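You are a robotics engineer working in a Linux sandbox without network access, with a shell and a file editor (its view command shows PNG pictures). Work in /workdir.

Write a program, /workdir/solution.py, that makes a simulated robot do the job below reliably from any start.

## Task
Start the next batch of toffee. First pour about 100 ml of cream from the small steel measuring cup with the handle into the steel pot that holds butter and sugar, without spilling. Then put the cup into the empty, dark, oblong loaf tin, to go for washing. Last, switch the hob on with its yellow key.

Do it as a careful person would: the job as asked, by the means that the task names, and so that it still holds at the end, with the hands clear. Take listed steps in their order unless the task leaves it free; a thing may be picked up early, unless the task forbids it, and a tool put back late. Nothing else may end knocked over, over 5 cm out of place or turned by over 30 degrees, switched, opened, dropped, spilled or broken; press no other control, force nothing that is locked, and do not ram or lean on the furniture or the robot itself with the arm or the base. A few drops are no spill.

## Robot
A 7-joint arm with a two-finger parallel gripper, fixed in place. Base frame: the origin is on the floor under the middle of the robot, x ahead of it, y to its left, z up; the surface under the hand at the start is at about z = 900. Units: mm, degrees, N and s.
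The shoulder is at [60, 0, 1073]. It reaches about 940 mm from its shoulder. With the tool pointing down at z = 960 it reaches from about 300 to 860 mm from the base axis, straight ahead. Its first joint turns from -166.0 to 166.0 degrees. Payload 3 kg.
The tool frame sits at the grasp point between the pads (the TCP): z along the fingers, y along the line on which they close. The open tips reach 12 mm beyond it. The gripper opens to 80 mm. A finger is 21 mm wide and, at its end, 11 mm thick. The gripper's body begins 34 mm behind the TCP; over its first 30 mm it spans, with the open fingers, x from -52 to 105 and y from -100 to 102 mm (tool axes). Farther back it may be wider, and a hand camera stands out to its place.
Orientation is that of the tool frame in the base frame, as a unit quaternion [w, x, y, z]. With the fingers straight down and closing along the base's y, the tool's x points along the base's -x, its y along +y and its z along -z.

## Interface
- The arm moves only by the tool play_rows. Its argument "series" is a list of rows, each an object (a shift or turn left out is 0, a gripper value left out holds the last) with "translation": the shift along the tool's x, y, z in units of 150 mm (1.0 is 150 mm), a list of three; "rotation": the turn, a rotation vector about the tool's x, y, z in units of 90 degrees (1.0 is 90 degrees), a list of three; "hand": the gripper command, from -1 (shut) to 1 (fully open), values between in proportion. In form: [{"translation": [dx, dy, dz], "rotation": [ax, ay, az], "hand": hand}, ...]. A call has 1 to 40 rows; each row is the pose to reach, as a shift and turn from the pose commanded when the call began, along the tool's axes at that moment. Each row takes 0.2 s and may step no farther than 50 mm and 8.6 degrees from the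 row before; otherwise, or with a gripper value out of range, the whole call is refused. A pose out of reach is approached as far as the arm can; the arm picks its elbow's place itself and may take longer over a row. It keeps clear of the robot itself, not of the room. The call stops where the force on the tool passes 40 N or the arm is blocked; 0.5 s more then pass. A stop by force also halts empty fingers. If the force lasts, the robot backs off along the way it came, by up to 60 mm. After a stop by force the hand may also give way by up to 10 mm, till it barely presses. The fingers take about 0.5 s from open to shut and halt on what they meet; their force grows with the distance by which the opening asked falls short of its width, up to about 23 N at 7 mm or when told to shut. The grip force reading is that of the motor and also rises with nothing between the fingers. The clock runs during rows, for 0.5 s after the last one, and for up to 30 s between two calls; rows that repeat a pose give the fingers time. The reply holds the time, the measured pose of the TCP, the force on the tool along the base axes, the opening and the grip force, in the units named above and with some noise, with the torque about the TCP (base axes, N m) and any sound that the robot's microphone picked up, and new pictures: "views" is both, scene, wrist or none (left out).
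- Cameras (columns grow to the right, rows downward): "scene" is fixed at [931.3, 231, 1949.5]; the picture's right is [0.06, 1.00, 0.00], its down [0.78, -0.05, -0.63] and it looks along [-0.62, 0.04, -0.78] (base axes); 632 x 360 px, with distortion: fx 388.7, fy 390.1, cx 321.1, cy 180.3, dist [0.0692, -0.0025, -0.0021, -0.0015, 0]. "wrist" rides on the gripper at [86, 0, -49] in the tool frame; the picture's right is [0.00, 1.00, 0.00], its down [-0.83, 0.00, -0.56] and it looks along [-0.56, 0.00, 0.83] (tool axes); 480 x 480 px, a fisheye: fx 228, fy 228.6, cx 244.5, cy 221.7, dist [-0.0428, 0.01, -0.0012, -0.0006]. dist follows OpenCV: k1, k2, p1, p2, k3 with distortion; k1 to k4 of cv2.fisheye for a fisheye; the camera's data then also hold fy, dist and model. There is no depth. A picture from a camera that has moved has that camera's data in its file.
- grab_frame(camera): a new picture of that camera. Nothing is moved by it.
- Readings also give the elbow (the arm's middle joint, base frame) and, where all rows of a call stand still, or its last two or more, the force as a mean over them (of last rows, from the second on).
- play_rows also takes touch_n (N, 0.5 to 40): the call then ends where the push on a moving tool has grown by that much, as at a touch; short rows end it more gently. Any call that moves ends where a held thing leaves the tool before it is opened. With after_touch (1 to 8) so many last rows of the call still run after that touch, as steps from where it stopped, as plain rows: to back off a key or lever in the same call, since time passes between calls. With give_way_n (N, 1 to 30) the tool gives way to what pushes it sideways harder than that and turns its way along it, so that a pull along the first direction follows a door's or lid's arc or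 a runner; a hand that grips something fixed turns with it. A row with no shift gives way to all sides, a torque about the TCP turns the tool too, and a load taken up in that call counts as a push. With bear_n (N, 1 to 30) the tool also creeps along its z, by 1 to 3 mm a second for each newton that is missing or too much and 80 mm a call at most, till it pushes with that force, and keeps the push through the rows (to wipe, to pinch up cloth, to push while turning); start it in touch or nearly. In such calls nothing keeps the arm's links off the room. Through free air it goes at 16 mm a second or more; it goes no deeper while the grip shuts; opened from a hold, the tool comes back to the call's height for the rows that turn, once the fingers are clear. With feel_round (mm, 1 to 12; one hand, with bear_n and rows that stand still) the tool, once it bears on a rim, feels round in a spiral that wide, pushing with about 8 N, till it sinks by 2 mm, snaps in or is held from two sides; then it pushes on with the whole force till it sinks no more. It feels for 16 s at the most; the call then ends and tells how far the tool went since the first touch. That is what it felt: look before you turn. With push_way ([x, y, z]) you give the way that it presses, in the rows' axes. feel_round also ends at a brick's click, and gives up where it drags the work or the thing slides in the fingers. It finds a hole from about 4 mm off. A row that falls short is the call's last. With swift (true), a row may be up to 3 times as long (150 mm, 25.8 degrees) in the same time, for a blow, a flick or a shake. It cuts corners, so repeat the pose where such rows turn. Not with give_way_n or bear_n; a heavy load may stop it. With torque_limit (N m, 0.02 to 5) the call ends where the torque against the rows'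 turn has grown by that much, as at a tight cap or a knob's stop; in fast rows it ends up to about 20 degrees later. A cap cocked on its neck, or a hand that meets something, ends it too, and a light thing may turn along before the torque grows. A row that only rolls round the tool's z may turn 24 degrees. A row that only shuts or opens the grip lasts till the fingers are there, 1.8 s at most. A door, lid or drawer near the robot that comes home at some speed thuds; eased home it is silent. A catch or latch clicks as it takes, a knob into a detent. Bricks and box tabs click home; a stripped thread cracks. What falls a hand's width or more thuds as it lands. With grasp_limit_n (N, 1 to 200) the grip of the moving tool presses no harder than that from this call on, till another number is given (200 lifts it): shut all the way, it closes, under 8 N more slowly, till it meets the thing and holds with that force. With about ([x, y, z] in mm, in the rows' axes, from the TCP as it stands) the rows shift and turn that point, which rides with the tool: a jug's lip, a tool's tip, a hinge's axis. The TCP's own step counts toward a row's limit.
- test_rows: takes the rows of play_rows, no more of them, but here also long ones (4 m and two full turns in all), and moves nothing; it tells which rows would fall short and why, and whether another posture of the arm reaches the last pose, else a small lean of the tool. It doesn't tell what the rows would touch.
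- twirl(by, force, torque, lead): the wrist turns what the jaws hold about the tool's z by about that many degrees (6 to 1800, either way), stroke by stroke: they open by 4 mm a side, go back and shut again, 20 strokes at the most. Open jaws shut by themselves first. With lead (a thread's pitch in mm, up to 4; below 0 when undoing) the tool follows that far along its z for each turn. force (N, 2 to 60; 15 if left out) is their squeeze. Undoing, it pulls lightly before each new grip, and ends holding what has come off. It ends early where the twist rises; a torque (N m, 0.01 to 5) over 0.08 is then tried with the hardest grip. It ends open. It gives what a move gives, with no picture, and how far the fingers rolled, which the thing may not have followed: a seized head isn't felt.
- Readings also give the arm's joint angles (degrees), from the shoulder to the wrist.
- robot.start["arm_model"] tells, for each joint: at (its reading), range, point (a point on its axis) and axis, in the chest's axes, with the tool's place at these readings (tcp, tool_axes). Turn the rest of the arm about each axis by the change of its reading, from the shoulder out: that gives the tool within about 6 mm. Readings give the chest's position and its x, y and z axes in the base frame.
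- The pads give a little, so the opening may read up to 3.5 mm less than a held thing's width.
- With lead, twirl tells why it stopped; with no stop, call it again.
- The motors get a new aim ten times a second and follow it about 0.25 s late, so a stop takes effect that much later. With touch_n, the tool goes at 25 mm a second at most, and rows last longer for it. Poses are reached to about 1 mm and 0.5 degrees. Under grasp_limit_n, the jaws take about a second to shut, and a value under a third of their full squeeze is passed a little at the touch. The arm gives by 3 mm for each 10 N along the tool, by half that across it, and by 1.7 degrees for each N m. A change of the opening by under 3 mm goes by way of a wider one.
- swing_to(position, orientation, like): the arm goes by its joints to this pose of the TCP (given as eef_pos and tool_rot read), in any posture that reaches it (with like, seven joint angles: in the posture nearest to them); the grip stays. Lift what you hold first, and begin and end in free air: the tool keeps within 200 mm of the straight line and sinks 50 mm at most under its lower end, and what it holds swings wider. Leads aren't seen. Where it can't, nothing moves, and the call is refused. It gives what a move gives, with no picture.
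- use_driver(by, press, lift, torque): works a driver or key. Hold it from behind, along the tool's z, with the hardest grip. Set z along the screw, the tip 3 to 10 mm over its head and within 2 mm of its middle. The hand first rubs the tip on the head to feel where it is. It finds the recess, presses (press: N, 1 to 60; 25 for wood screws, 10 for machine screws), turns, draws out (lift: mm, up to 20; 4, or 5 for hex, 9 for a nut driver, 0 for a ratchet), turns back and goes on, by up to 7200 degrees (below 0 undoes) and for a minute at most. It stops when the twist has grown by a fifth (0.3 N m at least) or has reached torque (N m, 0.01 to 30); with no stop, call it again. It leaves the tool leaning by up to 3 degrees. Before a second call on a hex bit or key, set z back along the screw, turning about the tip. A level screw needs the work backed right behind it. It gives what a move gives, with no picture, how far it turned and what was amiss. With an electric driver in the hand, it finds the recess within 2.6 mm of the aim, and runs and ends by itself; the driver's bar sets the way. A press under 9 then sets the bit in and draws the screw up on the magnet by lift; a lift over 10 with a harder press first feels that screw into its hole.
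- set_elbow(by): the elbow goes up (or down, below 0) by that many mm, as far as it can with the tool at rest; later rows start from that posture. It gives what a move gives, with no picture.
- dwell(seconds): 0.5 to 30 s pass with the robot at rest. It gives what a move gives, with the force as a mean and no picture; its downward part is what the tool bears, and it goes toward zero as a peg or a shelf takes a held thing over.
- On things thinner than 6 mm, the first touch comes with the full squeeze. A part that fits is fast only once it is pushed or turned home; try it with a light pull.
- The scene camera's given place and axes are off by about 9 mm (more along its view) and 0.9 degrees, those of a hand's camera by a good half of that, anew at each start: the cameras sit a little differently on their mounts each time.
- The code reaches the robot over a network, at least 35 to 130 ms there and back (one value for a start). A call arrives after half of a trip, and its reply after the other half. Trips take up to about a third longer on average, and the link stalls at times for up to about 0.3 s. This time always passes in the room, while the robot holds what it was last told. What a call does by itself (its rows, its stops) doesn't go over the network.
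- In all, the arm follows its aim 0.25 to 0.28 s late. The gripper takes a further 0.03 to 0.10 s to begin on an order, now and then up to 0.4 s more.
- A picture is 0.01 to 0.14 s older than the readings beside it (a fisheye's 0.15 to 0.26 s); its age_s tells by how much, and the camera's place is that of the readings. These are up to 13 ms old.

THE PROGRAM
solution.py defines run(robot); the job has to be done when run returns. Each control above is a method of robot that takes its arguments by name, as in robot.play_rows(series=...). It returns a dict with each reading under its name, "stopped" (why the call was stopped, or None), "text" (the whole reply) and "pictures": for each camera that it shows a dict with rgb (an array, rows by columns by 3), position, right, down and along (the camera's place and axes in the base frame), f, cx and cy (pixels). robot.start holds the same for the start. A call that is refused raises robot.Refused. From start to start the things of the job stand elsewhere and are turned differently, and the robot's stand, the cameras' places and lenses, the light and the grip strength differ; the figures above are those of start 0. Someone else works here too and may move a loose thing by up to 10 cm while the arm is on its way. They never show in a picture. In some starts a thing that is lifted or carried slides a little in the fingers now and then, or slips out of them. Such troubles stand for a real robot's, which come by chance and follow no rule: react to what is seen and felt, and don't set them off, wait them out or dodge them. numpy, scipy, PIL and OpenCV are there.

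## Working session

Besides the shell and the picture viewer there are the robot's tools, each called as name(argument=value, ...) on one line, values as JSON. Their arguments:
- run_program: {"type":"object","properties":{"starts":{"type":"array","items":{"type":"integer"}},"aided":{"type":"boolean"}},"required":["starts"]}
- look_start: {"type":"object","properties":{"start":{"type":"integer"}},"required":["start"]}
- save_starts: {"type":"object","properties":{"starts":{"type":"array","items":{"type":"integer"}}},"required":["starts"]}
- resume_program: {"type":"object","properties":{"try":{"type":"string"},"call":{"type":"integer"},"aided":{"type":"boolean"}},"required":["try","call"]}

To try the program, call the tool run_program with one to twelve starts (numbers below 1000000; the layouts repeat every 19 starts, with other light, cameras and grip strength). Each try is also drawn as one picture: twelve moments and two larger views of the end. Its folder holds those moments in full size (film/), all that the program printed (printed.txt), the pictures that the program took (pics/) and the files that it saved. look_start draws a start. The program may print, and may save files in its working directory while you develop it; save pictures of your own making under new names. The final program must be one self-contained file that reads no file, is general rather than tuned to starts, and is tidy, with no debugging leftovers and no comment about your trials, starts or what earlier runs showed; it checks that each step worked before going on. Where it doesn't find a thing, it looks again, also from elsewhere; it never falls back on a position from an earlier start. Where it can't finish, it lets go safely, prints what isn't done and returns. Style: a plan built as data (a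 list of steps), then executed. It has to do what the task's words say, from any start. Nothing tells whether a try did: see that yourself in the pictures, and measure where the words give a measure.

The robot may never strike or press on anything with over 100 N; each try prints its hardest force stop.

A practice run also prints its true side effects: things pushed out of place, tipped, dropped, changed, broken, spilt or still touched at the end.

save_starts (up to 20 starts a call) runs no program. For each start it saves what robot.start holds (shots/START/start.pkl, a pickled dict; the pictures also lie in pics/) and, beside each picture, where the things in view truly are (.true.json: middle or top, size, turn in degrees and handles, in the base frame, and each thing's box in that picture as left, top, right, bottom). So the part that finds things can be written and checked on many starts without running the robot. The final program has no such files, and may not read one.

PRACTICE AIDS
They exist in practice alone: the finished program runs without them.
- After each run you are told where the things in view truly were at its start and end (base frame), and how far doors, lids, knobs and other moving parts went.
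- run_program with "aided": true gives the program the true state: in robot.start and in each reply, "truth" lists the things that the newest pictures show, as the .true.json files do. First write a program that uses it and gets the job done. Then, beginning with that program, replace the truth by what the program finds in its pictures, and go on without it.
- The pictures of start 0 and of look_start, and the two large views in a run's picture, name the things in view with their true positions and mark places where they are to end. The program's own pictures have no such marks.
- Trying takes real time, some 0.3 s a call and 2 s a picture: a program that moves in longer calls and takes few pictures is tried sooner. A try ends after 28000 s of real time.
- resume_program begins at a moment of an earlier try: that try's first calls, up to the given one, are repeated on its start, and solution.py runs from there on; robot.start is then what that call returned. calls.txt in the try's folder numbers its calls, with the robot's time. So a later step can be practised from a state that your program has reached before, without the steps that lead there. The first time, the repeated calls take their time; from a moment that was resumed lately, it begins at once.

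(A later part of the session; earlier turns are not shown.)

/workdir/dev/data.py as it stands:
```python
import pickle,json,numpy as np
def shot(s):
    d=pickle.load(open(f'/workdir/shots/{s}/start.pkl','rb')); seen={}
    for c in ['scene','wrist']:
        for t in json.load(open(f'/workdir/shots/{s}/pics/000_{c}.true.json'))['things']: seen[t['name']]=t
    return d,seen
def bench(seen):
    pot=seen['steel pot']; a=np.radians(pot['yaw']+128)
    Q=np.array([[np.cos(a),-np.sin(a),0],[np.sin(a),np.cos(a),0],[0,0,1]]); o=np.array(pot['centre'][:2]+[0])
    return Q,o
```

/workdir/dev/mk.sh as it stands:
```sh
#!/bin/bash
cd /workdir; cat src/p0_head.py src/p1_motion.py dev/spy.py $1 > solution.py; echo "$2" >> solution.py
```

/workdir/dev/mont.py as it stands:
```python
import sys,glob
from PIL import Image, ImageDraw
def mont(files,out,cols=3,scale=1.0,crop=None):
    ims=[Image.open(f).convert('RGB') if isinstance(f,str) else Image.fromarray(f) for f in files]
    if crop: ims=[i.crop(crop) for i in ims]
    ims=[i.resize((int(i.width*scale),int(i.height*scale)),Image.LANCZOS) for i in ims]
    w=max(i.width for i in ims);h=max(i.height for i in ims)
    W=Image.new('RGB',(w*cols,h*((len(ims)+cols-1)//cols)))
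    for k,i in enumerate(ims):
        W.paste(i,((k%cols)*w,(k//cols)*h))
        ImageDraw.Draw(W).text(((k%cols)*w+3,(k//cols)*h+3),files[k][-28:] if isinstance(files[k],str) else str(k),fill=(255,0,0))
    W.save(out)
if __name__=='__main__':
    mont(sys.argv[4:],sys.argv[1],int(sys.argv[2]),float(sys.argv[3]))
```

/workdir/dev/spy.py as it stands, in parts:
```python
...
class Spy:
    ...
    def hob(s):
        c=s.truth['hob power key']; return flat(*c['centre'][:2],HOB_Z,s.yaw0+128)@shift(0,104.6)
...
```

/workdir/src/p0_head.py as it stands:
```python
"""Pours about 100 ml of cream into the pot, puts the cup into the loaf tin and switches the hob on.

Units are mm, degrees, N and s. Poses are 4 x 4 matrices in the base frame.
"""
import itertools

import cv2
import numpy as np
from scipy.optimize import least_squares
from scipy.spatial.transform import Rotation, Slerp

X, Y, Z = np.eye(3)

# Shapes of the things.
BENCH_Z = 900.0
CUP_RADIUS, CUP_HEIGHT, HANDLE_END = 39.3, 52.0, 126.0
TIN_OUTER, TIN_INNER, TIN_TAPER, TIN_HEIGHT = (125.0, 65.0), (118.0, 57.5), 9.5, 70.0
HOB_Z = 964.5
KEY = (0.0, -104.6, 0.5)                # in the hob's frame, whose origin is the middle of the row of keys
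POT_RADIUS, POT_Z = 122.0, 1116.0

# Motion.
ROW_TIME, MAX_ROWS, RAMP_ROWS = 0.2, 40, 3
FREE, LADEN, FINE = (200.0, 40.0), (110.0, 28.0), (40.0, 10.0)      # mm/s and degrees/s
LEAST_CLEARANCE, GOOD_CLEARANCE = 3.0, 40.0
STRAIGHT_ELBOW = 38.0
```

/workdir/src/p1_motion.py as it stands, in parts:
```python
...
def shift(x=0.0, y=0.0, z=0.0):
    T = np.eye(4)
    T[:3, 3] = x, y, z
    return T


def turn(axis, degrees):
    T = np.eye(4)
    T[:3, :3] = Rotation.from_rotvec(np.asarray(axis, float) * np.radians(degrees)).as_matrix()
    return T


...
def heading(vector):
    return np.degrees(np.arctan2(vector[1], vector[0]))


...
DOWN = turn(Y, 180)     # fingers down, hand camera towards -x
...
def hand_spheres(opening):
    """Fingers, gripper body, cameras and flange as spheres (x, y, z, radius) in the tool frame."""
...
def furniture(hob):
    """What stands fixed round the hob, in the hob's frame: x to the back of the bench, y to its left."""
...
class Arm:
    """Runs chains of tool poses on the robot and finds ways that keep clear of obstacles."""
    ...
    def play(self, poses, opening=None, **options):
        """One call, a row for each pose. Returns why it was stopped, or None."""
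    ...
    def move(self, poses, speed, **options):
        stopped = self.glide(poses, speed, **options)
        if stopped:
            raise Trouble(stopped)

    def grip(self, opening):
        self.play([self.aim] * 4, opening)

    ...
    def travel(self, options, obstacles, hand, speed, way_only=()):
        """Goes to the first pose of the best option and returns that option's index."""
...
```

run_program(starts=[0,1,3,4], aided=true)

```text
start 0: the program ran to its end; ended at 70 s after 28 calls; force stops 0; side effects: none; picture: runs/008_start0/film.png
truly, at the start (base frame, mm): measuring cup middle [336.0, 449.0, 926.0], turned 142.0 degrees; steel pot middle [620.0, 325.0, 1040.0], turned -83.0 degrees; loaf tin middle [51.0, 621.0, 935.0], turned -28.0 degrees; hob power key middle [565.0, 123.0, 964.0], slid to -0.0 (shut 0.0, open 2.0)
truly, at the end (base frame, mm): measuring cup middle [332.0, 453.0, 926.0], turned 143.0 degrees; steel pot middle [620.0, 325.0, 1040.0], turned -83.0 degrees; loaf tin middle [51.0, 621.0, 935.0], turned -28.0 degrees; hob power key middle [565.0, 123.0, 964.0], slid to -0.0 (shut 0.0, open 2.0); butter piece middle [546.0, 317.0, 1066.0], turned -135.0 degrees; muscovado sugar brick middle [593.0, 352.0, 996.0], turned -135.0 degrees; butter piece middle [601.0, 386.0, 1043.0], turned -131.0 degrees; probe thermometer middle [548.0, 654.0, 909.0], turned -45.0 degrees; thermometer power key middle [471.0, 731.0, 919.0], slid to -0.0 (shut 0.0, open 2.0); induction hob middle [596.0, 301.0, 932.0], turned -45.0 degrees; butter piece middle [614.0, 336.0, 1058.0], turned -121.0 degrees; hob minus key middle [505.0, 184.0, 964.0], slid to -0.0 (shut 0.0, open 2.0); butter piece middle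 [613.0, 262.0, 1059.0], turned -123.0 degrees; muscovado sugar brick middle [647.0, 298.0, 996.0], turned -135.0 degrees; hob plus key middle [531.0, 157.0, 964.0], slid to -0.0 (shut 0.0, open 2.0); butter piece middle [661.0, 301.0, 1063.0], turned -117.0 degrees
truly, parts that move: hob power key slides from 0 (shut) to 2 (open) mm: -0 at the start, -0 to -0 on the way, -0 at the end; hob minus key slides from 0 (shut) to 2 (open) mm: -0 at the start, -0 to -0 on the way, -0 at the end; hob plus key slides from 0 (shut) to 2 (open) mm: -0 at the start, -0 to -0 on the way, -0 at the end; thermometer power key slides from 0 (shut) to 2 (open) mm: -0 at the start, -0 to -0 on the way, -0 at the end
  shut 13.9 z 946.0 c [6.0, 0.0, 24.0] h [-30.0, -0.0, -16.0] tilt 0 17.1 22.9
  lift0 16.1 z 960.0 c [1.0, -0.0, 27.0] h [-29.0, 0.0, -19.0] tilt 8 17.1 23.0
  out2 44.2 z 1216.0 c [-2.0, 0.0, 27.0] h [-29.0, 0.0, -19.0] tilt 11 17.2 23.4

start 1: the program ran to its end; ended at 70 s after 28 calls; force stops 0; side effects: none; picture: runs/008_start1/film.png
truly, at the start (base frame, mm): measuring cup middle [302.0, 477.0, 926.0], turned 43.0 degrees; steel pot middle [690.0, 396.0, 1040.0], turned -83.0 degrees; loaf tin middle [269.0, 838.0, 935.0], turned -67.0 degrees; hob power key middle [636.0, 194.0, 964.0], slid to -0.0 (shut 0.0, open 2.0)
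truly, at the end (base frame, mm): measuring cup middle [303.0, 477.0, 926.0], turned 43.0 degrees; steel pot middle [690.0, 396.0, 1040.0], turned -83.0 degrees; loaf tin middle [269.0, 838.0, 935.0], turned -67.0 degrees; hob power key middle [636.0, 194.0, 964.0], slid to -0.0 (shut 0.0, open 2.0); butter piece middle [616.0, 388.0, 1066.0], turned -135.0 degrees; hob minus key middle [575.0, 255.0, 964.0], slid to -0.0 (shut 0.0, open 2.0); muscovado sugar brick middle [663.0, 423.0, 996.0], turned -135.0 degrees; butter piece middle [672.0, 456.0, 1043.0], turned -131.0 degrees; induction hob middle [666.0, 372.0, 932.0], turned -45.0 degrees; hob plus key middle [602.0, 228.0, 964.0], slid to -0.0 (shut 0.0, open 2.0); probe thermometer middle [619.0, 725.0, 909.0], turned -45.0 degrees; butter piece middle [685.0, 407.0, 1058.0], turned -121.0 degrees; cloth drawer middle [97.0, 762.0, 757.0], slid to 0.0 (shut 0.0, open 400.0); butter piece middle [684.0, 333.0, 1059.0], turned -123.0 degrees; muscovado sugar brick middle [718.0, 368.0, 996.0], turned -135.0 degrees; butter piece middle [734.0, 430.0, 1042.0], turned -125.0 degrees
truly, parts that move: hob power key slides from 0 (shut) to 2 (open) mm: -0 at the start, -0 to -0 on the way, -0 at the end; hob minus key slides from 0 (shut) to 2 (open) mm: -0 at the start, -0 to -0 on the way, -0 at the end; hob plus key slides from 0 (shut) to 2 (open) mm: -0 at the start, -0 to -0 on the way, -0 at the end; cloth drawer slides from 0 (shut) to 400 (open) mm: 0 at the start, 0 to 0 on the way, 0 at the end
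  shut 12.8 z 946.0 c [7.0, 0.0, 24.0] h [-30.0, -0.0, -17.0] tilt 0 17.3 22.7
  lift0 15.1 z 962.0 c [1.0, -0.0, 26.0] h [-28.0, 0.0, -19.0] tilt 9 17.2 22.0
  lift3 21.7 z 1005.0 c [-1.0, 0.0, 26.0] h [-28.0, 1.0, -21.0] tilt 12 17.3 21.6
  in0 35.5 z 1215.0 c [-6.0, 0.0, 28.0] h [-27.0, 0.0, -22.0] tilt 20 17.3 21.8
  out2 43.4 z 1215.0 c [-8.0, 0.0, 29.0] h [-26.0, -0.0, -22.0] tilt 21 17.3 21.7
  out3 48.6 z 1217.0 c [-12.0, 1.0, 32.0] h [-28.0, -0.0, -20.0] tilt 25 17.3 21.8
  low 66.5 z 971.0 c [-5.0, 1.0, 31.0] h [-32.0, -0.0, -16.0] tilt 12 17.3 22.3

start 3: the program ran to its end; ended at 69 s after 28 calls; force stops 0; side effects: none; picture: runs/008_start3/film.png
truly, at the start (base frame, mm): measuring cup middle [610.0, 183.0, 926.0], turned 96.0 degrees; steel pot middle [718.0, -209.0, 1040.0], turned -128.0 degrees; loaf tin middle [828.0, 319.0, 935.0], turned 172.0 degrees; hob power key middle [537.0, -313.0, 964.0], slid to -0.0 (shut 0.0, open 2.0); butter piece middle [660.0, -162.0, 1066.0], turned -180.0 degrees; recipe sheet middle [819.0, -114.0, 1488.0]
truly, at the end (base frame, mm): measuring cup middle [610.0, 183.0, 926.0], turned 96.0 degrees; steel pot middle [718.0, -209.0, 1040.0], turned -128.0 degrees; loaf tin middle [828.0, 319.0, 935.0], turned 172.0 degrees; hob power key middle [537.0, -313.0, 964.0], slid to -0.0 (shut 0.0, open 2.0); probe thermometer middle [900.0, 75.0, 909.0], turned -90.0 degrees; cloth drawer middle [557.0, 470.0, 757.0], slid to 0.0 (shut 0.0, open 400.0); butter piece middle [660.0, -162.0, 1066.0], turned -180.0 degrees; muscovado sugar brick middle [718.0, -170.0, 996.0], turned -180.0 degrees; butter piece middle [748.0, -153.0, 1043.0], turned -176.0 degrees; induction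 hob middle [684.0, -209.0, 932.0], turned -90.0 degrees; butter piece middle [722.0, -197.0, 1058.0], turned -166.0 degrees; hob cord middle [972.0, -30.0, 909.0]; hob minus key middle [537.0, -227.0, 964.0], slid to -0.0 (shut 0.0, open 2.0)
truly, parts that move: hob power key slides from 0 (shut) to 2 (open) mm: -0 at the start, -0 to -0 on the way, -0 at the end; cloth drawer slides from 0 (shut) to 400 (open) mm: 0 at the start, 0 to 0 on the way, 0 at the end; hob minus key slides from 0 (shut) to 2 (open) mm: -0 at the start, -0 to -0 on the way, -0 at the end; thermometer power key slides from 0 (shut) to 2 (open) mm: -0 at the start, -0 to -0 on the way, -0 at the end
  shut 12.7 z 946.0 c [6.0, 0.0, 24.0] h [-30.0, 0.0, -17.0] tilt 0 17.3 19.7
  lift0 14.8 z 961.0 c [1.0, -0.0, 26.0] h [-29.0, -0.0, -20.0] tilt 9 17.3 20.3
  lift1 17.0 z 975.0 c [-1.0, -0.0, 26.0] h [-29.0, 0.0, -21.0] tilt 11 17.5 20.3
  in0 34.8 z 1217.0 c [-6.0, 0.0, 27.0] h [-27.0, 0.0, -23.0] tilt 20 17.6 20.5
  low 65.3 z 972.0 c [-4.0, 1.0, 28.0] h [-28.0, 1.0, -21.0] tilt 16 17.6 19.7

start 4: the program ran to its end; ended at 70 s after 28 calls; force stops 0; side effects: none; picture: runs/008_start4/film.png
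truly, at the start (base frame, mm): measuring cup middle [226.0, 462.0, 926.0], turned 35.0 degrees; steel pot middle [655.0, 360.0, 1040.0], turned -83.0 degrees; loaf tin middle [298.0, 857.0, 935.0], turned 118.0 degrees; hob power key middle [601.0, 159.0, 964.0], slid to -0.0 (shut 0.0, open 2.0); recipe sheet middle [659.0, 498.0, 1488.0]; pin magnet middle [597.0, 548.0, 1608.0], turned 36.0 degrees
truly, at the end (base frame, mm): measuring cup middle [227.0, 462.0, 926.0], turned 35.0 degrees; steel pot middle [655.0, 360.0, 1040.0], turned -83.0 degrees; loaf tin middle [298.0, 857.0, 935.0], turned 118.0 degrees; hob power key middle [601.0, 159.0, 964.0], slid to -0.0 (shut 0.0, open 2.0); cloth drawer middle [62.0, 727.0, 757.0], slid to 0.0 (shut 0.0, open 400.0); butter piece middle [581.0, 352.0, 1066.0], turned -135.0 degrees; hob minus key middle [540.0, 219.0, 964.0], slid to -0.0 (shut 0.0, open 2.0); muscovado sugar brick middle [628.0, 387.0, 996.0], turned -135.0 degrees; probe thermometer middle [583.0, 689.0, 909.0], turned -45.0 degrees; butter piece middle [637.0, 421.0, 1043.0], turned -131.0 degrees; induction hob middle [631.0, 336.0, 932.0], turned -45.0 degrees; hob plus key middle [567.0, 193.0, 964.0], slid to -0.0 (shut 0.0, open 2.0); butter piece middle [650.0, 371.0, 1058.0], turned -121.0 degrees
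truly, parts that move: hob power key slides from 0 (shut) to 2 (open) mm: -0 at the start, -0 to -0 on the way, -0 at the end; hob minus key slides from 0 (shut) to 2 (open) mm: -0 at the start, -0 to -0 on the way, -0 at the end; cloth drawer slides from 0 (shut) to 400 (open) mm: 0 at the start, 0 to 0 on the way, 0 at the end; hob plus key slides from 0 (shut) to 2 (open) mm: -0 at the start, -0 to -0 on the way, -0 at the end
  shut 12.7 z 946.0 c [6.0, 1.0, 24.0] h [-29.0, -0.0, -16.0] tilt 0 17.2 38.8
```

```bash
cd /workdir; dev/mk.sh dev/e4.py "MODE='bowl'"
```

```text
(no output)
```

run_program(starts=[0,1,3], aided=true)

```text
start 0: the program ran to its end; ended at 0 s after 0 calls; force stops 0; side effects: none; picture: runs/009_start0/film.png
truly, at the start (base frame, mm): measuring cup middle [336.0, 449.0, 926.0], turned 142.0 degrees; steel pot middle [620.0, 325.0, 1040.0], turned -83.0 degrees; loaf tin middle [51.0, 621.0, 935.0], turned -28.0 degrees; hob power key middle [565.0, 123.0, 964.0], slid to -0.0 (shut 0.0, open 2.0)
truly, at the end (base frame, mm): measuring cup middle [336.0, 449.0, 926.0], turned 142.0 degrees; steel pot middle [620.0, 325.0, 1040.0], turned -83.0 degrees; loaf tin middle [51.0, 621.0, 935.0], turned -28.0 degrees; hob power key middle [565.0, 123.0, 964.0], slid to -0.0 (shut 0.0, open 2.0)
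truly, parts that move: hob power key slides from 0 (shut) to 2 (open) mm: -0 at the start, -0 to -0 on the way, -0 at the end
TROUBLE start the arm finds no clear way

start 1: the program ran to its end; ended at 74 s after 29 calls; force stops 0; side effects: none; picture: runs/009_start1/film.png
truly, at the start (base frame, mm): measuring cup middle [302.0, 477.0, 926.0], turned 43.0 degrees; steel pot middle [690.0, 396.0, 1040.0], turned -83.0 degrees; loaf tin middle [269.0, 838.0, 935.0], turned -67.0 degrees; hob power key middle [636.0, 194.0, 964.0], slid to -0.0 (shut 0.0, open 2.0)
truly, at the end (base frame, mm): measuring cup middle [298.0, 477.0, 926.0], turned 46.0 degrees; steel pot middle [690.0, 396.0, 1040.0], turned -83.0 degrees; loaf tin middle [269.0, 838.0, 935.0], turned -67.0 degrees; hob power key middle [636.0, 194.0, 964.0], slid to -0.0 (shut 0.0, open 2.0); hob minus key middle [575.0, 255.0, 964.0], slid to -0.0 (shut 0.0, open 2.0); butter piece middle [616.0, 388.0, 1066.0], turned -135.0 degrees; muscovado sugar brick middle [663.0, 423.0, 996.0], turned -135.0 degrees; hob plus key middle [602.0, 228.0, 964.0], slid to -0.0 (shut 0.0, open 2.0); induction hob middle [666.0, 372.0, 932.0], turned -45.0 degrees; butter piece middle [672.0, 456.0, 1043.0], turned -131.0 degrees; butter piece middle [685.0, 407.0, 1058.0], turned -121.0 degrees; butter piece middle [684.0, 333.0, 1059.0], turned -123.0 degrees; probe thermometer middle [619.0, 725.0, 909.0], turned -45.0 degrees
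truly, parts that move: hob power key slides from 0 (shut) to 2 (open) mm: -0 at the start, -0 to -0 on the way, -0 at the end; hob minus key slides from 0 (shut) to 2 (open) mm: -0 at the start, -0 to -0 on the way, -0 at the end; cloth drawer slides from 0 (shut) to 400 (open) mm: 0 at the start, 0 to 0 on the way, 0 at the end; hob plus key slides from 0 (shut) to 2 (open) mm: -0 at the start, -0 to -0 on the way, -0 at the end
  slid in 1 [-0.  0.] 0.0
  shut 16.7 z 932.0 c [-28.0, 33.0, 6.0] h [-59.0, 70.0, -18.0] tilt 0 77.7 22.6
  lift5 30.1 z 1022.0 c [-26.0, 33.0, 9.0] h [-58.0, 71.0, -13.0] tilt 3 77.4 21.9
  low 70.5 z 957.0 c [-26.0, 31.0, 17.0] h [-58.0, 71.0, -1.0] tilt 7 77.3 21.3

start 3: the program ran to its end; ended at 71 s after 29 calls; force stops 0; side effects: measuring cup is still touched; picture: runs/009_start3/film.png
truly, at the start (base frame, mm): measuring cup middle [610.0, 183.0, 926.0], turned 96.0 degrees; steel pot middle [718.0, -209.0, 1040.0], turned -128.0 degrees; loaf tin middle [828.0, 319.0, 935.0], turned 172.0 degrees; hob power key middle [537.0, -313.0, 964.0], slid to -0.0 (shut 0.0, open 2.0); butter piece middle [660.0, -162.0, 1066.0], turned -180.0 degrees; recipe sheet middle [819.0, -114.0, 1488.0]
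truly, at the end (base frame, mm): measuring cup middle [608.0, 179.0, 926.0], turned 97.0 degrees; steel pot middle [718.0, -209.0, 1040.0], turned -128.0 degrees; loaf tin middle [828.0, 319.0, 935.0], turned 172.0 degrees; hob power key middle [537.0, -313.0, 964.0], slid to -0.0 (shut 0.0, open 2.0); probe thermometer middle [900.0, 75.0, 909.0], turned -90.0 degrees; butter piece middle [660.0, -162.0, 1066.0], turned -180.0 degrees; muscovado sugar brick middle [718.0, -170.0, 996.0], turned -180.0 degrees; butter piece middle [748.0, -153.0, 1043.0], turned -176.0 degrees; induction hob middle [684.0, -209.0, 932.0], turned -90.0 degrees; butter piece middle [722.0, -197.0, 1058.0], turned -166.0 degrees; hob minus key middle [537.0, -227.0, 964.0], slid to -0.0 (shut 0.0, open 2.0); cloth drawer middle [557.0, 470.0, 757.0], slid to 0.0 (shut 0.0, open 400.0); hob cord middle [972.0, -30.0, 909.0]; butter piece middle [773.0, -215.0, 1042.0], turned -170.0 degrees; muscovado sugar brick middle [718.0, -247.0, 996.0], turned 180.0 degrees; butter piece middle [669.0, -249.0, 1059.0], turned -168.0 degrees
truly, parts that move: hob power key slides from 0 (shut) to 2 (open) mm: -0 at the start, -0 to -0 on the way, -0 at the end; hob minus key slides from 0 (shut) to 2 (open) mm: -0 at the start, -0 to -0 on the way, -0 at the end; hob plus key slides from 0 (shut) to 2 (open) mm: -0 at the start, -0 to -0 on the way, -0 at the end; thermometer power key slides from 0 (shut) to 2 (open) mm: -0 at the start, -0 to -0 on the way, -0 at the end; cloth drawer slides from 0 (shut) to 400 (open) mm: 0 at the start, 0 to 0 on the way, 0 at the end
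  slid in 1 [-0.1 -1. ] -0.0
  shut 15.7 z 932.0 c [-29.0, 32.0, 6.0] h [-60.0, 70.0, -18.0] tilt 0 78.0 19.9
  out1 40.4 z 1202.0 c [-28.0, 31.0, 10.0] h [-60.0, 71.0, -11.0] tilt 5 77.7 19.1
  in2 48.1 z 1202.0 c [-26.0, 32.0, 14.0] h [-59.0, 71.0, -5.0] tilt 6 77.7 19.8
  low 68.3 z 957.0 c [-27.0, 32.0, 18.0] h [-60.0, 71.0, 1.0] tilt 9 77.8 19.4
```

```bash
cd /workdir
python3 - <<'E'
import sys; sys.path.insert(0,'dev')
from data import *
wrap=lambda d,p=360:(d+p/2)%p-p/2
for s in range(19):
    d,t=shot(s); Q,o=bench(t); sh=np.array(d['arm_model']['point'][0])+d['chest position']
    tin=t['loaf tin']; c=t['measuring cup']; v=np.array(tin['centre'])-sh; az=np.degrees(np.arctan2(v[1],v[0])); by=np.degrees(np.arctan2(Q[1,0],Q[0,0]))
    a=np.radians(c['yaw']); b=np.array(c['centre'])-43.5*np.array([np.cos(a),np.sin(a),0]); w=b-sh
    print(s,'tin d',np.hypot(*v[:2]).round(),'rel yaw',wrap(tin['yaw']-az,180).round(),'uv',((np.array(tin['centre'])-o)@Q)[:2].round(),'| cup d',np.hypot(*w[:2]).round(),'uv',((b-o)@Q)[:2].round(),'yaw',wrap(c['yaw']-by).round(),'| shoulder uv',((sh-o)@Q).round())
E
```

```text
0 tin d 621.0 rel yaw 61.0 uv [-193.  612.] | cup d 524.0 uv [-108.  245.] yaw 97.0 | shoulder uv [-626.  166. 1073.]
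1 tin d 864.0 rel yaw 37.0 uv [ 15. 610.] | cup d 494.0 uv [-261.  333.] yaw -2.0 | shoulder uv [-725.  166. 1073.]
2 tin d 727.0 rel yaw -15.0 uv [  1. 535.] | cup d 643.0 uv [-10. 353.] yaw -93.0 | shoulder uv [-626.  166. 1073.]
3 tin d 832.0 rel yaw -31.0 uv [110. 528.] | cup d 572.0 uv [-103.  349.] yaw 96.0 | shoulder uv [-658.  209. 1073.]
4 tin d 890.0 rel yaw 44.0 uv [ 99. 604.] | cup d 456.0 uv [-274.  383.] yaw -10.0 | shoulder uv [-675.  166. 1073.]
5 tin d 889.0 rel yaw 33.0 uv [ 66. 656.] | cup d 398.0 uv [-279.  202.] yaw -90.0 | shoulder uv [-675.  166. 1073.]
6 tin d 663.0 rel yaw 41.0 uv [-211.  588.] | cup d 564.0 uv [-172.  369.] yaw -92.0 | shoulder uv [-676.  116. 1073.]
7 tin d 669.0 rel yaw -60.0 uv [-134.  609.] | cup d 588.0 uv [-90. 275.] yaw 111.0 | shoulder uv [-676.  217. 1073.]
8 tin d 796.0 rel yaw -38.0 uv [-61. 721.] | cup d 753.0 uv [ 41. 448.] yaw -75.0 | shoulder uv [-675.  216. 1073.]
9 tin d 778.0 rel yaw -56.0 uv [-51. 696.] | cup d 404.0 uv [-257.  251.] yaw 49.0 | shoulder uv [-658.  209. 1073.]
10 tin d 686.0 rel yaw 6.0 uv [108. 596.] | cup d 458.0 uv [-114.  512.] yaw 173.0 | shoulder uv [-458.  209. 1073.]
11 tin d 770.0 rel yaw -70.0 uv [-73. 595.] | cup d 752.0 uv [ 32. 368.] yaw -159.0 | shoulder uv [-676.  116. 1073.]
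12 tin d 662.0 rel yaw 12.0 uv [ 84. 670.] | cup d 362.0 uv [-286.  271.] yaw -13.0 | shoulder uv [-558.  509. 1073.]
13 tin d 797.0 rel yaw -28.0 uv [ 35. 576.] | cup d 714.0 uv [ 33. 307.] yaw -156.0 | shoulder uv [-675.  216. 1073.]
14 tin d 743.0 rel yaw -23.0 uv [  4. 518.] | cup d 488.0 uv [-187.  228.] yaw 127.0 | shoulder uv [-675.  216. 1073.]
15 tin d 658.0 rel yaw 20.0 uv [-98. 531.] | cup d 634.0 uv [-43. 247.] yaw -16.0 | shoulder uv [-676.  217. 1073.]
16 tin d 898.0 rel yaw -68.0 uv [ 84. 595.] | cup d 499.0 uv [-219.  317.] yaw -110.0 | shoulder uv [-676.  116. 1073.]
17 tin d 770.0 rel yaw -73.0 uv [-207.  685.] | cup d 756.0 uv [  3. 319.] yaw 33.0 | shoulder uv [-726.  116. 1073.]
18 tin d 590.0 rel yaw -44.0 uv [-216.  590.] | cup d 409.0 uv [-228.  259.] yaw -5.0 | shoulder uv [-626.  166. 1073.]
```

```bash
cd /workdir; cat > dev/e5.py <<'E'
def job(spy):
    arm=Arm(spy); hob=spy.hob()
    def snap(tag): spy.tag=tag; arm.play([arm.aim],views='wrist')
    G=turn(Z,-50)@shift(0,0,-16)@DOWN; spy.holding=1
    for off in (0,1.5,-2,3,-4,5):
        cup=spy.cup(); T=cup@G@shift(0,off)
        arm.travel([(0,[shift(z=60)@T@shift(-30),T@shift(-30)])],furniture(hob),hand_spheres(80),FREE); snap('hover')
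        arm.move([T@shift(-30)],FINE); snap('down'); P0=np.linalg.inv(arm.pose)@spy.cup()
        arm.move([T],(15,5)); snap('in'); P=np.linalg.inv(arm.pose)@spy.cup(); f=arm.reading['mean force']
        arm.grip(0); Q=np.linalg.inv(arm.pose)@spy.cup(); o=arm.opening; arm.grip(80); arm.move([shift(z=60)@T],FINE); S=np.linalg.inv(cup)@spy.cup()
        print(off,'before',P0[:2,3].round(1),'in',P[:2,3].round(1),heading(P[:3,0]).round(),f,'shut',Q[:2,3].round(1),o,'after',S[:2,3].round(1),heading(S[:3,0]).round())
E
dev/mk.sh dev/e5.py ""
```

```text
(no output)
```

run_program(starts=[1], aided=true)

```text
start 1: the program ran to its end; ended at 8 s after 3 calls; force stops 1, the hardest at 40 N; side effects: spilled 6 ml or g; measuring cup is still touched; something was spilt; picture: runs/010_start1/film.png
truly, at the start (base frame, mm): measuring cup middle [302.0, 477.0, 926.0], turned 43.0 degrees; steel pot middle [690.0, 396.0, 1040.0], turned -83.0 degrees; loaf tin middle [269.0, 838.0, 935.0], turned -67.0 degrees; hob power key middle [636.0, 194.0, 964.0], slid to -0.0 (shut 0.0, open 2.0)
truly, at the end (base frame, mm): measuring cup middle [290.0, 457.0, 922.0], turned 38.0 degrees; steel pot middle [690.0, 396.0, 1040.0], turned -83.0 degrees; loaf tin middle [269.0, 838.0, 935.0], turned -67.0 degrees; hob power key middle [636.0, 194.0, 964.0], slid to -0.0 (shut 0.0, open 2.0); hob minus key middle [575.0, 255.0, 964.0], slid to -0.0 (shut 0.0, open 2.0); butter piece middle [616.0, 388.0, 1066.0], turned -135.0 degrees; muscovado sugar brick middle [663.0, 423.0, 996.0], turned -135.0 degrees; hob plus key middle [602.0, 228.0, 964.0], slid to -0.0 (shut 0.0, open 2.0); induction hob middle [666.0, 372.0, 932.0], turned -45.0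 degrees; butter piece middle [672.0, 456.0, 1043.0], turned -131.0 degrees; butter piece middle [685.0, 407.0, 1058.0], turned -121.0 degrees; butter piece middle [684.0, 333.0, 1059.0], turned -123.0 degrees; cloth drawer middle [97.0, 762.0, 757.0], slid to 0.0 (shut 0.0, open 400.0); muscovado sugar brick middle [718.0, 368.0, 996.0], turned -135.0 degrees; probe thermometer middle [619.0, 725.0, 909.0], turned -45.0 degrees; butter piece middle [734.0, 430.0, 1042.0], turned -125.0 degrees
truly, parts that move: hob power key slides from 0 (shut) to 2 (open) mm: -0 at the start, -0 to -0 on the way, -0 at the end; hob minus key slides from 0 (shut) to 2 (open) mm: -0 at the start, -0 to -0 on the way, -0 at the end; hob plus key slides from 0 (shut) to 2 (open) mm: -0 at the start, -0 to -0 on the way, -0 at the end; cloth drawer slides from 0 (shut) to 400 (open) mm: 0 at the start, 0 to 0 on the way, 0 at the end
TROUBLE hover stopped in row 11: the force on the tool passed its limit at 40 N (the readings are from after the stop); the commanded pose is now the measured one
```

```bash
cd /workdir; python3 - <<'E'
import pickle,sys
sys.path.insert(0,'dev')
from mont import mont
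L=pickle.load(open('runs/010_start1/log.pkl','rb'))
ims=[l['pictures']['wrist']['rgb'] for l in L if l.get('pictures') and 'wrist' in l['pictures']][1:4]
L=pickle.load(open('runs/009_start3/log.pkl','rb'))
ims+=[l['pictures']['wrist']['rgb'] for l in L if l.get('pictures') and 'wrist' in l['pictures']][3:6]
mont(ims,'/tmp/m.png',3,1)
E
```

```text
(no output)
```

View /tmp/m.png

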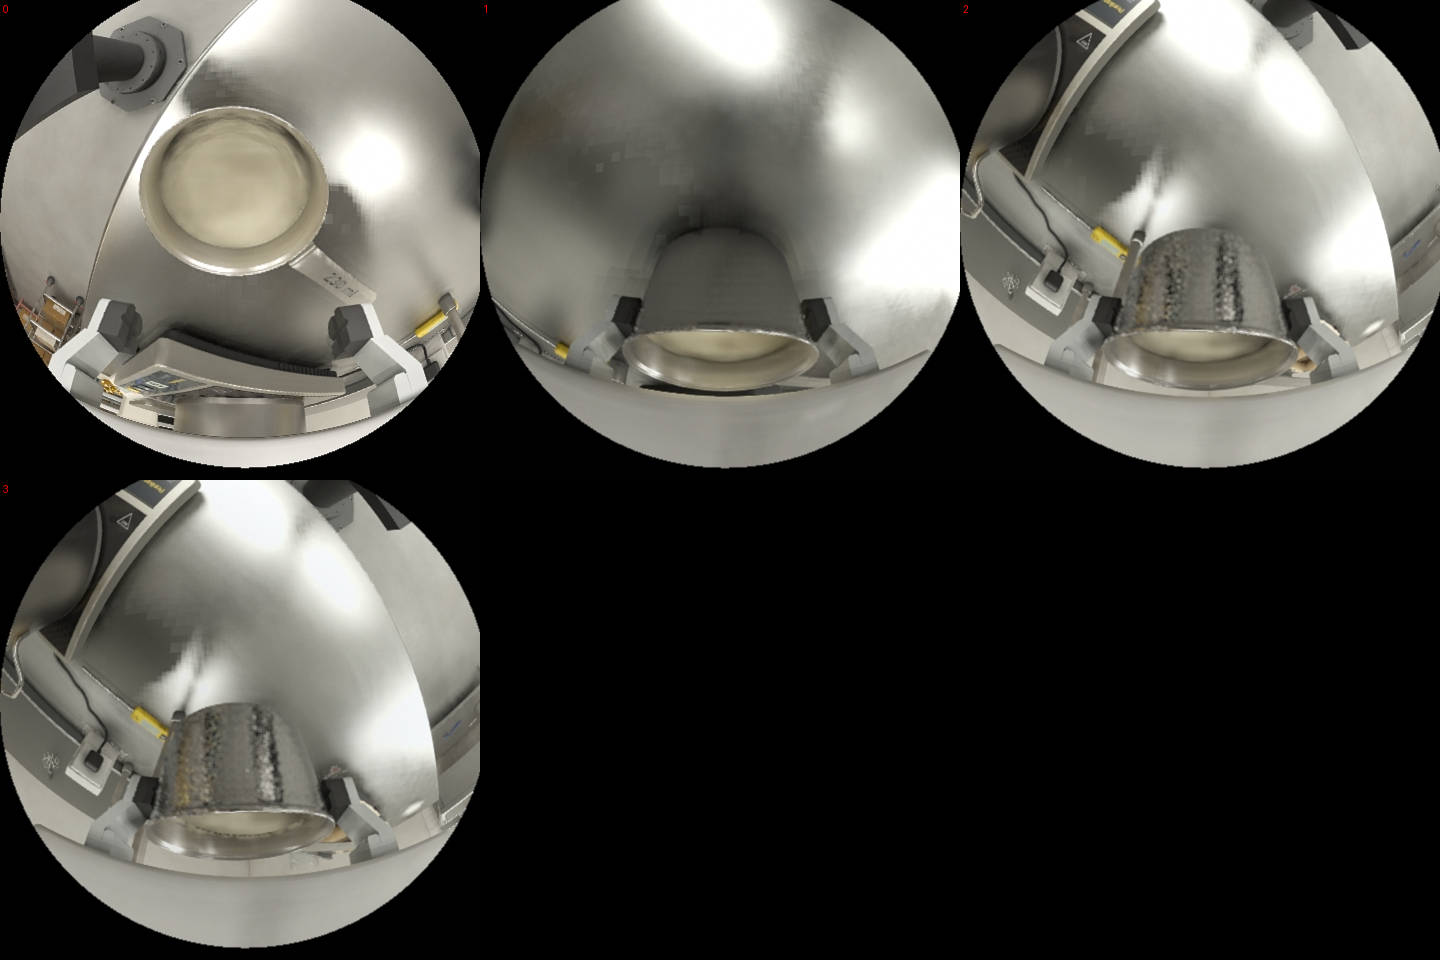

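```bash
cd /workdir; sed -i 's/G=turn(Z,-50)/G=turn(Z,130)/' dev/e5.py; dev/mk.sh dev/e5.py ""
```

```text
(no output)
```

run_program(starts=[1], aided=true)

```text
start 1: the program ran to its end; ended at 107 s after 54 calls; force stops 0; side effects: none; picture: runs/011_start1/film.png
truly, at the start (base frame, mm): measuring cup middle [302.0, 477.0, 926.0], turned 43.0 degrees; steel pot middle [690.0, 396.0, 1040.0], turned -83.0 degrees; loaf tin middle [269.0, 838.0, 935.0], turned -67.0 degrees; hob power key middle [636.0, 194.0, 964.0], slid to -0.0 (shut 0.0, open 2.0)
truly, at the end (base frame, mm): measuring cup middle [322.0, 456.0, 926.0], turned 33.0 degrees; steel pot middle [690.0, 396.0, 1040.0], turned -83.0 degrees; loaf tin middle [269.0, 838.0, 935.0], turned -67.0 degrees; hob power key middle [636.0, 194.0, 964.0], slid to -0.0 (shut 0.0, open 2.0); butter piece middle [616.0, 388.0, 1066.0], turned -135.0 degrees; hob minus key middle [575.0, 255.0, 964.0], slid to -0.0 (shut 0.0, open 2.0); muscovado sugar brick middle [663.0, 423.0, 996.0], turned -135.0 degrees; hob plus key middle [602.0, 228.0, 964.0], slid to -0.0 (shut 0.0, open 2.0); butter piece middle [672.0, 456.0, 1043.0], turned -131.0 degrees; induction hob middle [666.0, 372.0, 932.0], turned -45.0 degrees; butter piece middle [685.0, 407.0, 1058.0], turned -121.0 degrees; butter piece middle [684.0, 333.0, 1059.0], turned -123.0 degrees; cloth drawer middle [97.0, 762.0, 757.0], slid to 0.0 (shut 0.0, open 400.0); muscovado sugar brick middle [718.0, 368.0, 996.0], turned -135.0 degrees
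truly, parts that move: hob power key slides from 0 (shut) to 2 (open) mm: -0 at the start, -0 to -0 on the way, -0 at the end; hob minus key slides from 0 (shut) to 2 (open) mm: -0 at the start, -0 to -0 on the way, -0 at the end; cloth drawer slides from 0 (shut) to 400 (open) mm: 0 at the start, 0 to 0 on the way, 0 at the end; hob plus key slides from 0 (shut) to 2 (open) mm: -0 at the start, -0 to -0 on the way, -0 at the end
0 before [29.9 -0.7] in [0.4 0.7] -50.0 [0.17, 0.16, -0.12] shut [0.4 0.8] 77.8 after [-0.7 -0.7] 0.0
1.5 before [30.2 -0.9] in [3.3 1.1] -47.0 [0.14, -0.02, -0.1] shut [3.2 1.4] 78.5 after [-0.4 -4.1] -3.0
-2 before [30.   2.8] in [1.4 2. ] -51.0 [-0.04, -0.13, 0.15] shut [1.2 1.1] 77.7 after [2.1 0.1] 1.0
3 before [29.4 -3.9] in [3.  0.3] -45.0 [0.38, -0.15, 0.36] shut [3.1 0.3] 78.7 after [-1.4 -6.3] -4.0
-4 before [29.4  4.2] in [3.2 1.4] -52.0 [0.29, 0.1, 0.15] shut [3.2 1.3] 77.6 after [ 3.4 -0.3] 2.0
5 before [31.2 -5.3] in [7.1 0.9] -43.0 [-0.25, 0.23, -0.31] shut [7.1 0.8] 78.8 after [-1.1 -9.8] -6.0
```

```bash
cd /workdir; python3 - <<'E'
import pickle,sys
sys.path.insert(0,'dev')
from mont import mont
L=pickle.load(open('runs/011_start1/log.pkl','rb'))
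ims=[l['pictures']['wrist']['rgb'] for l in L if l.get('pictures') and 'wrist' in l['pictures']][1:4]
mont(ims,'/tmp/m.png',3,1)
E
```

```text
(no output)
```

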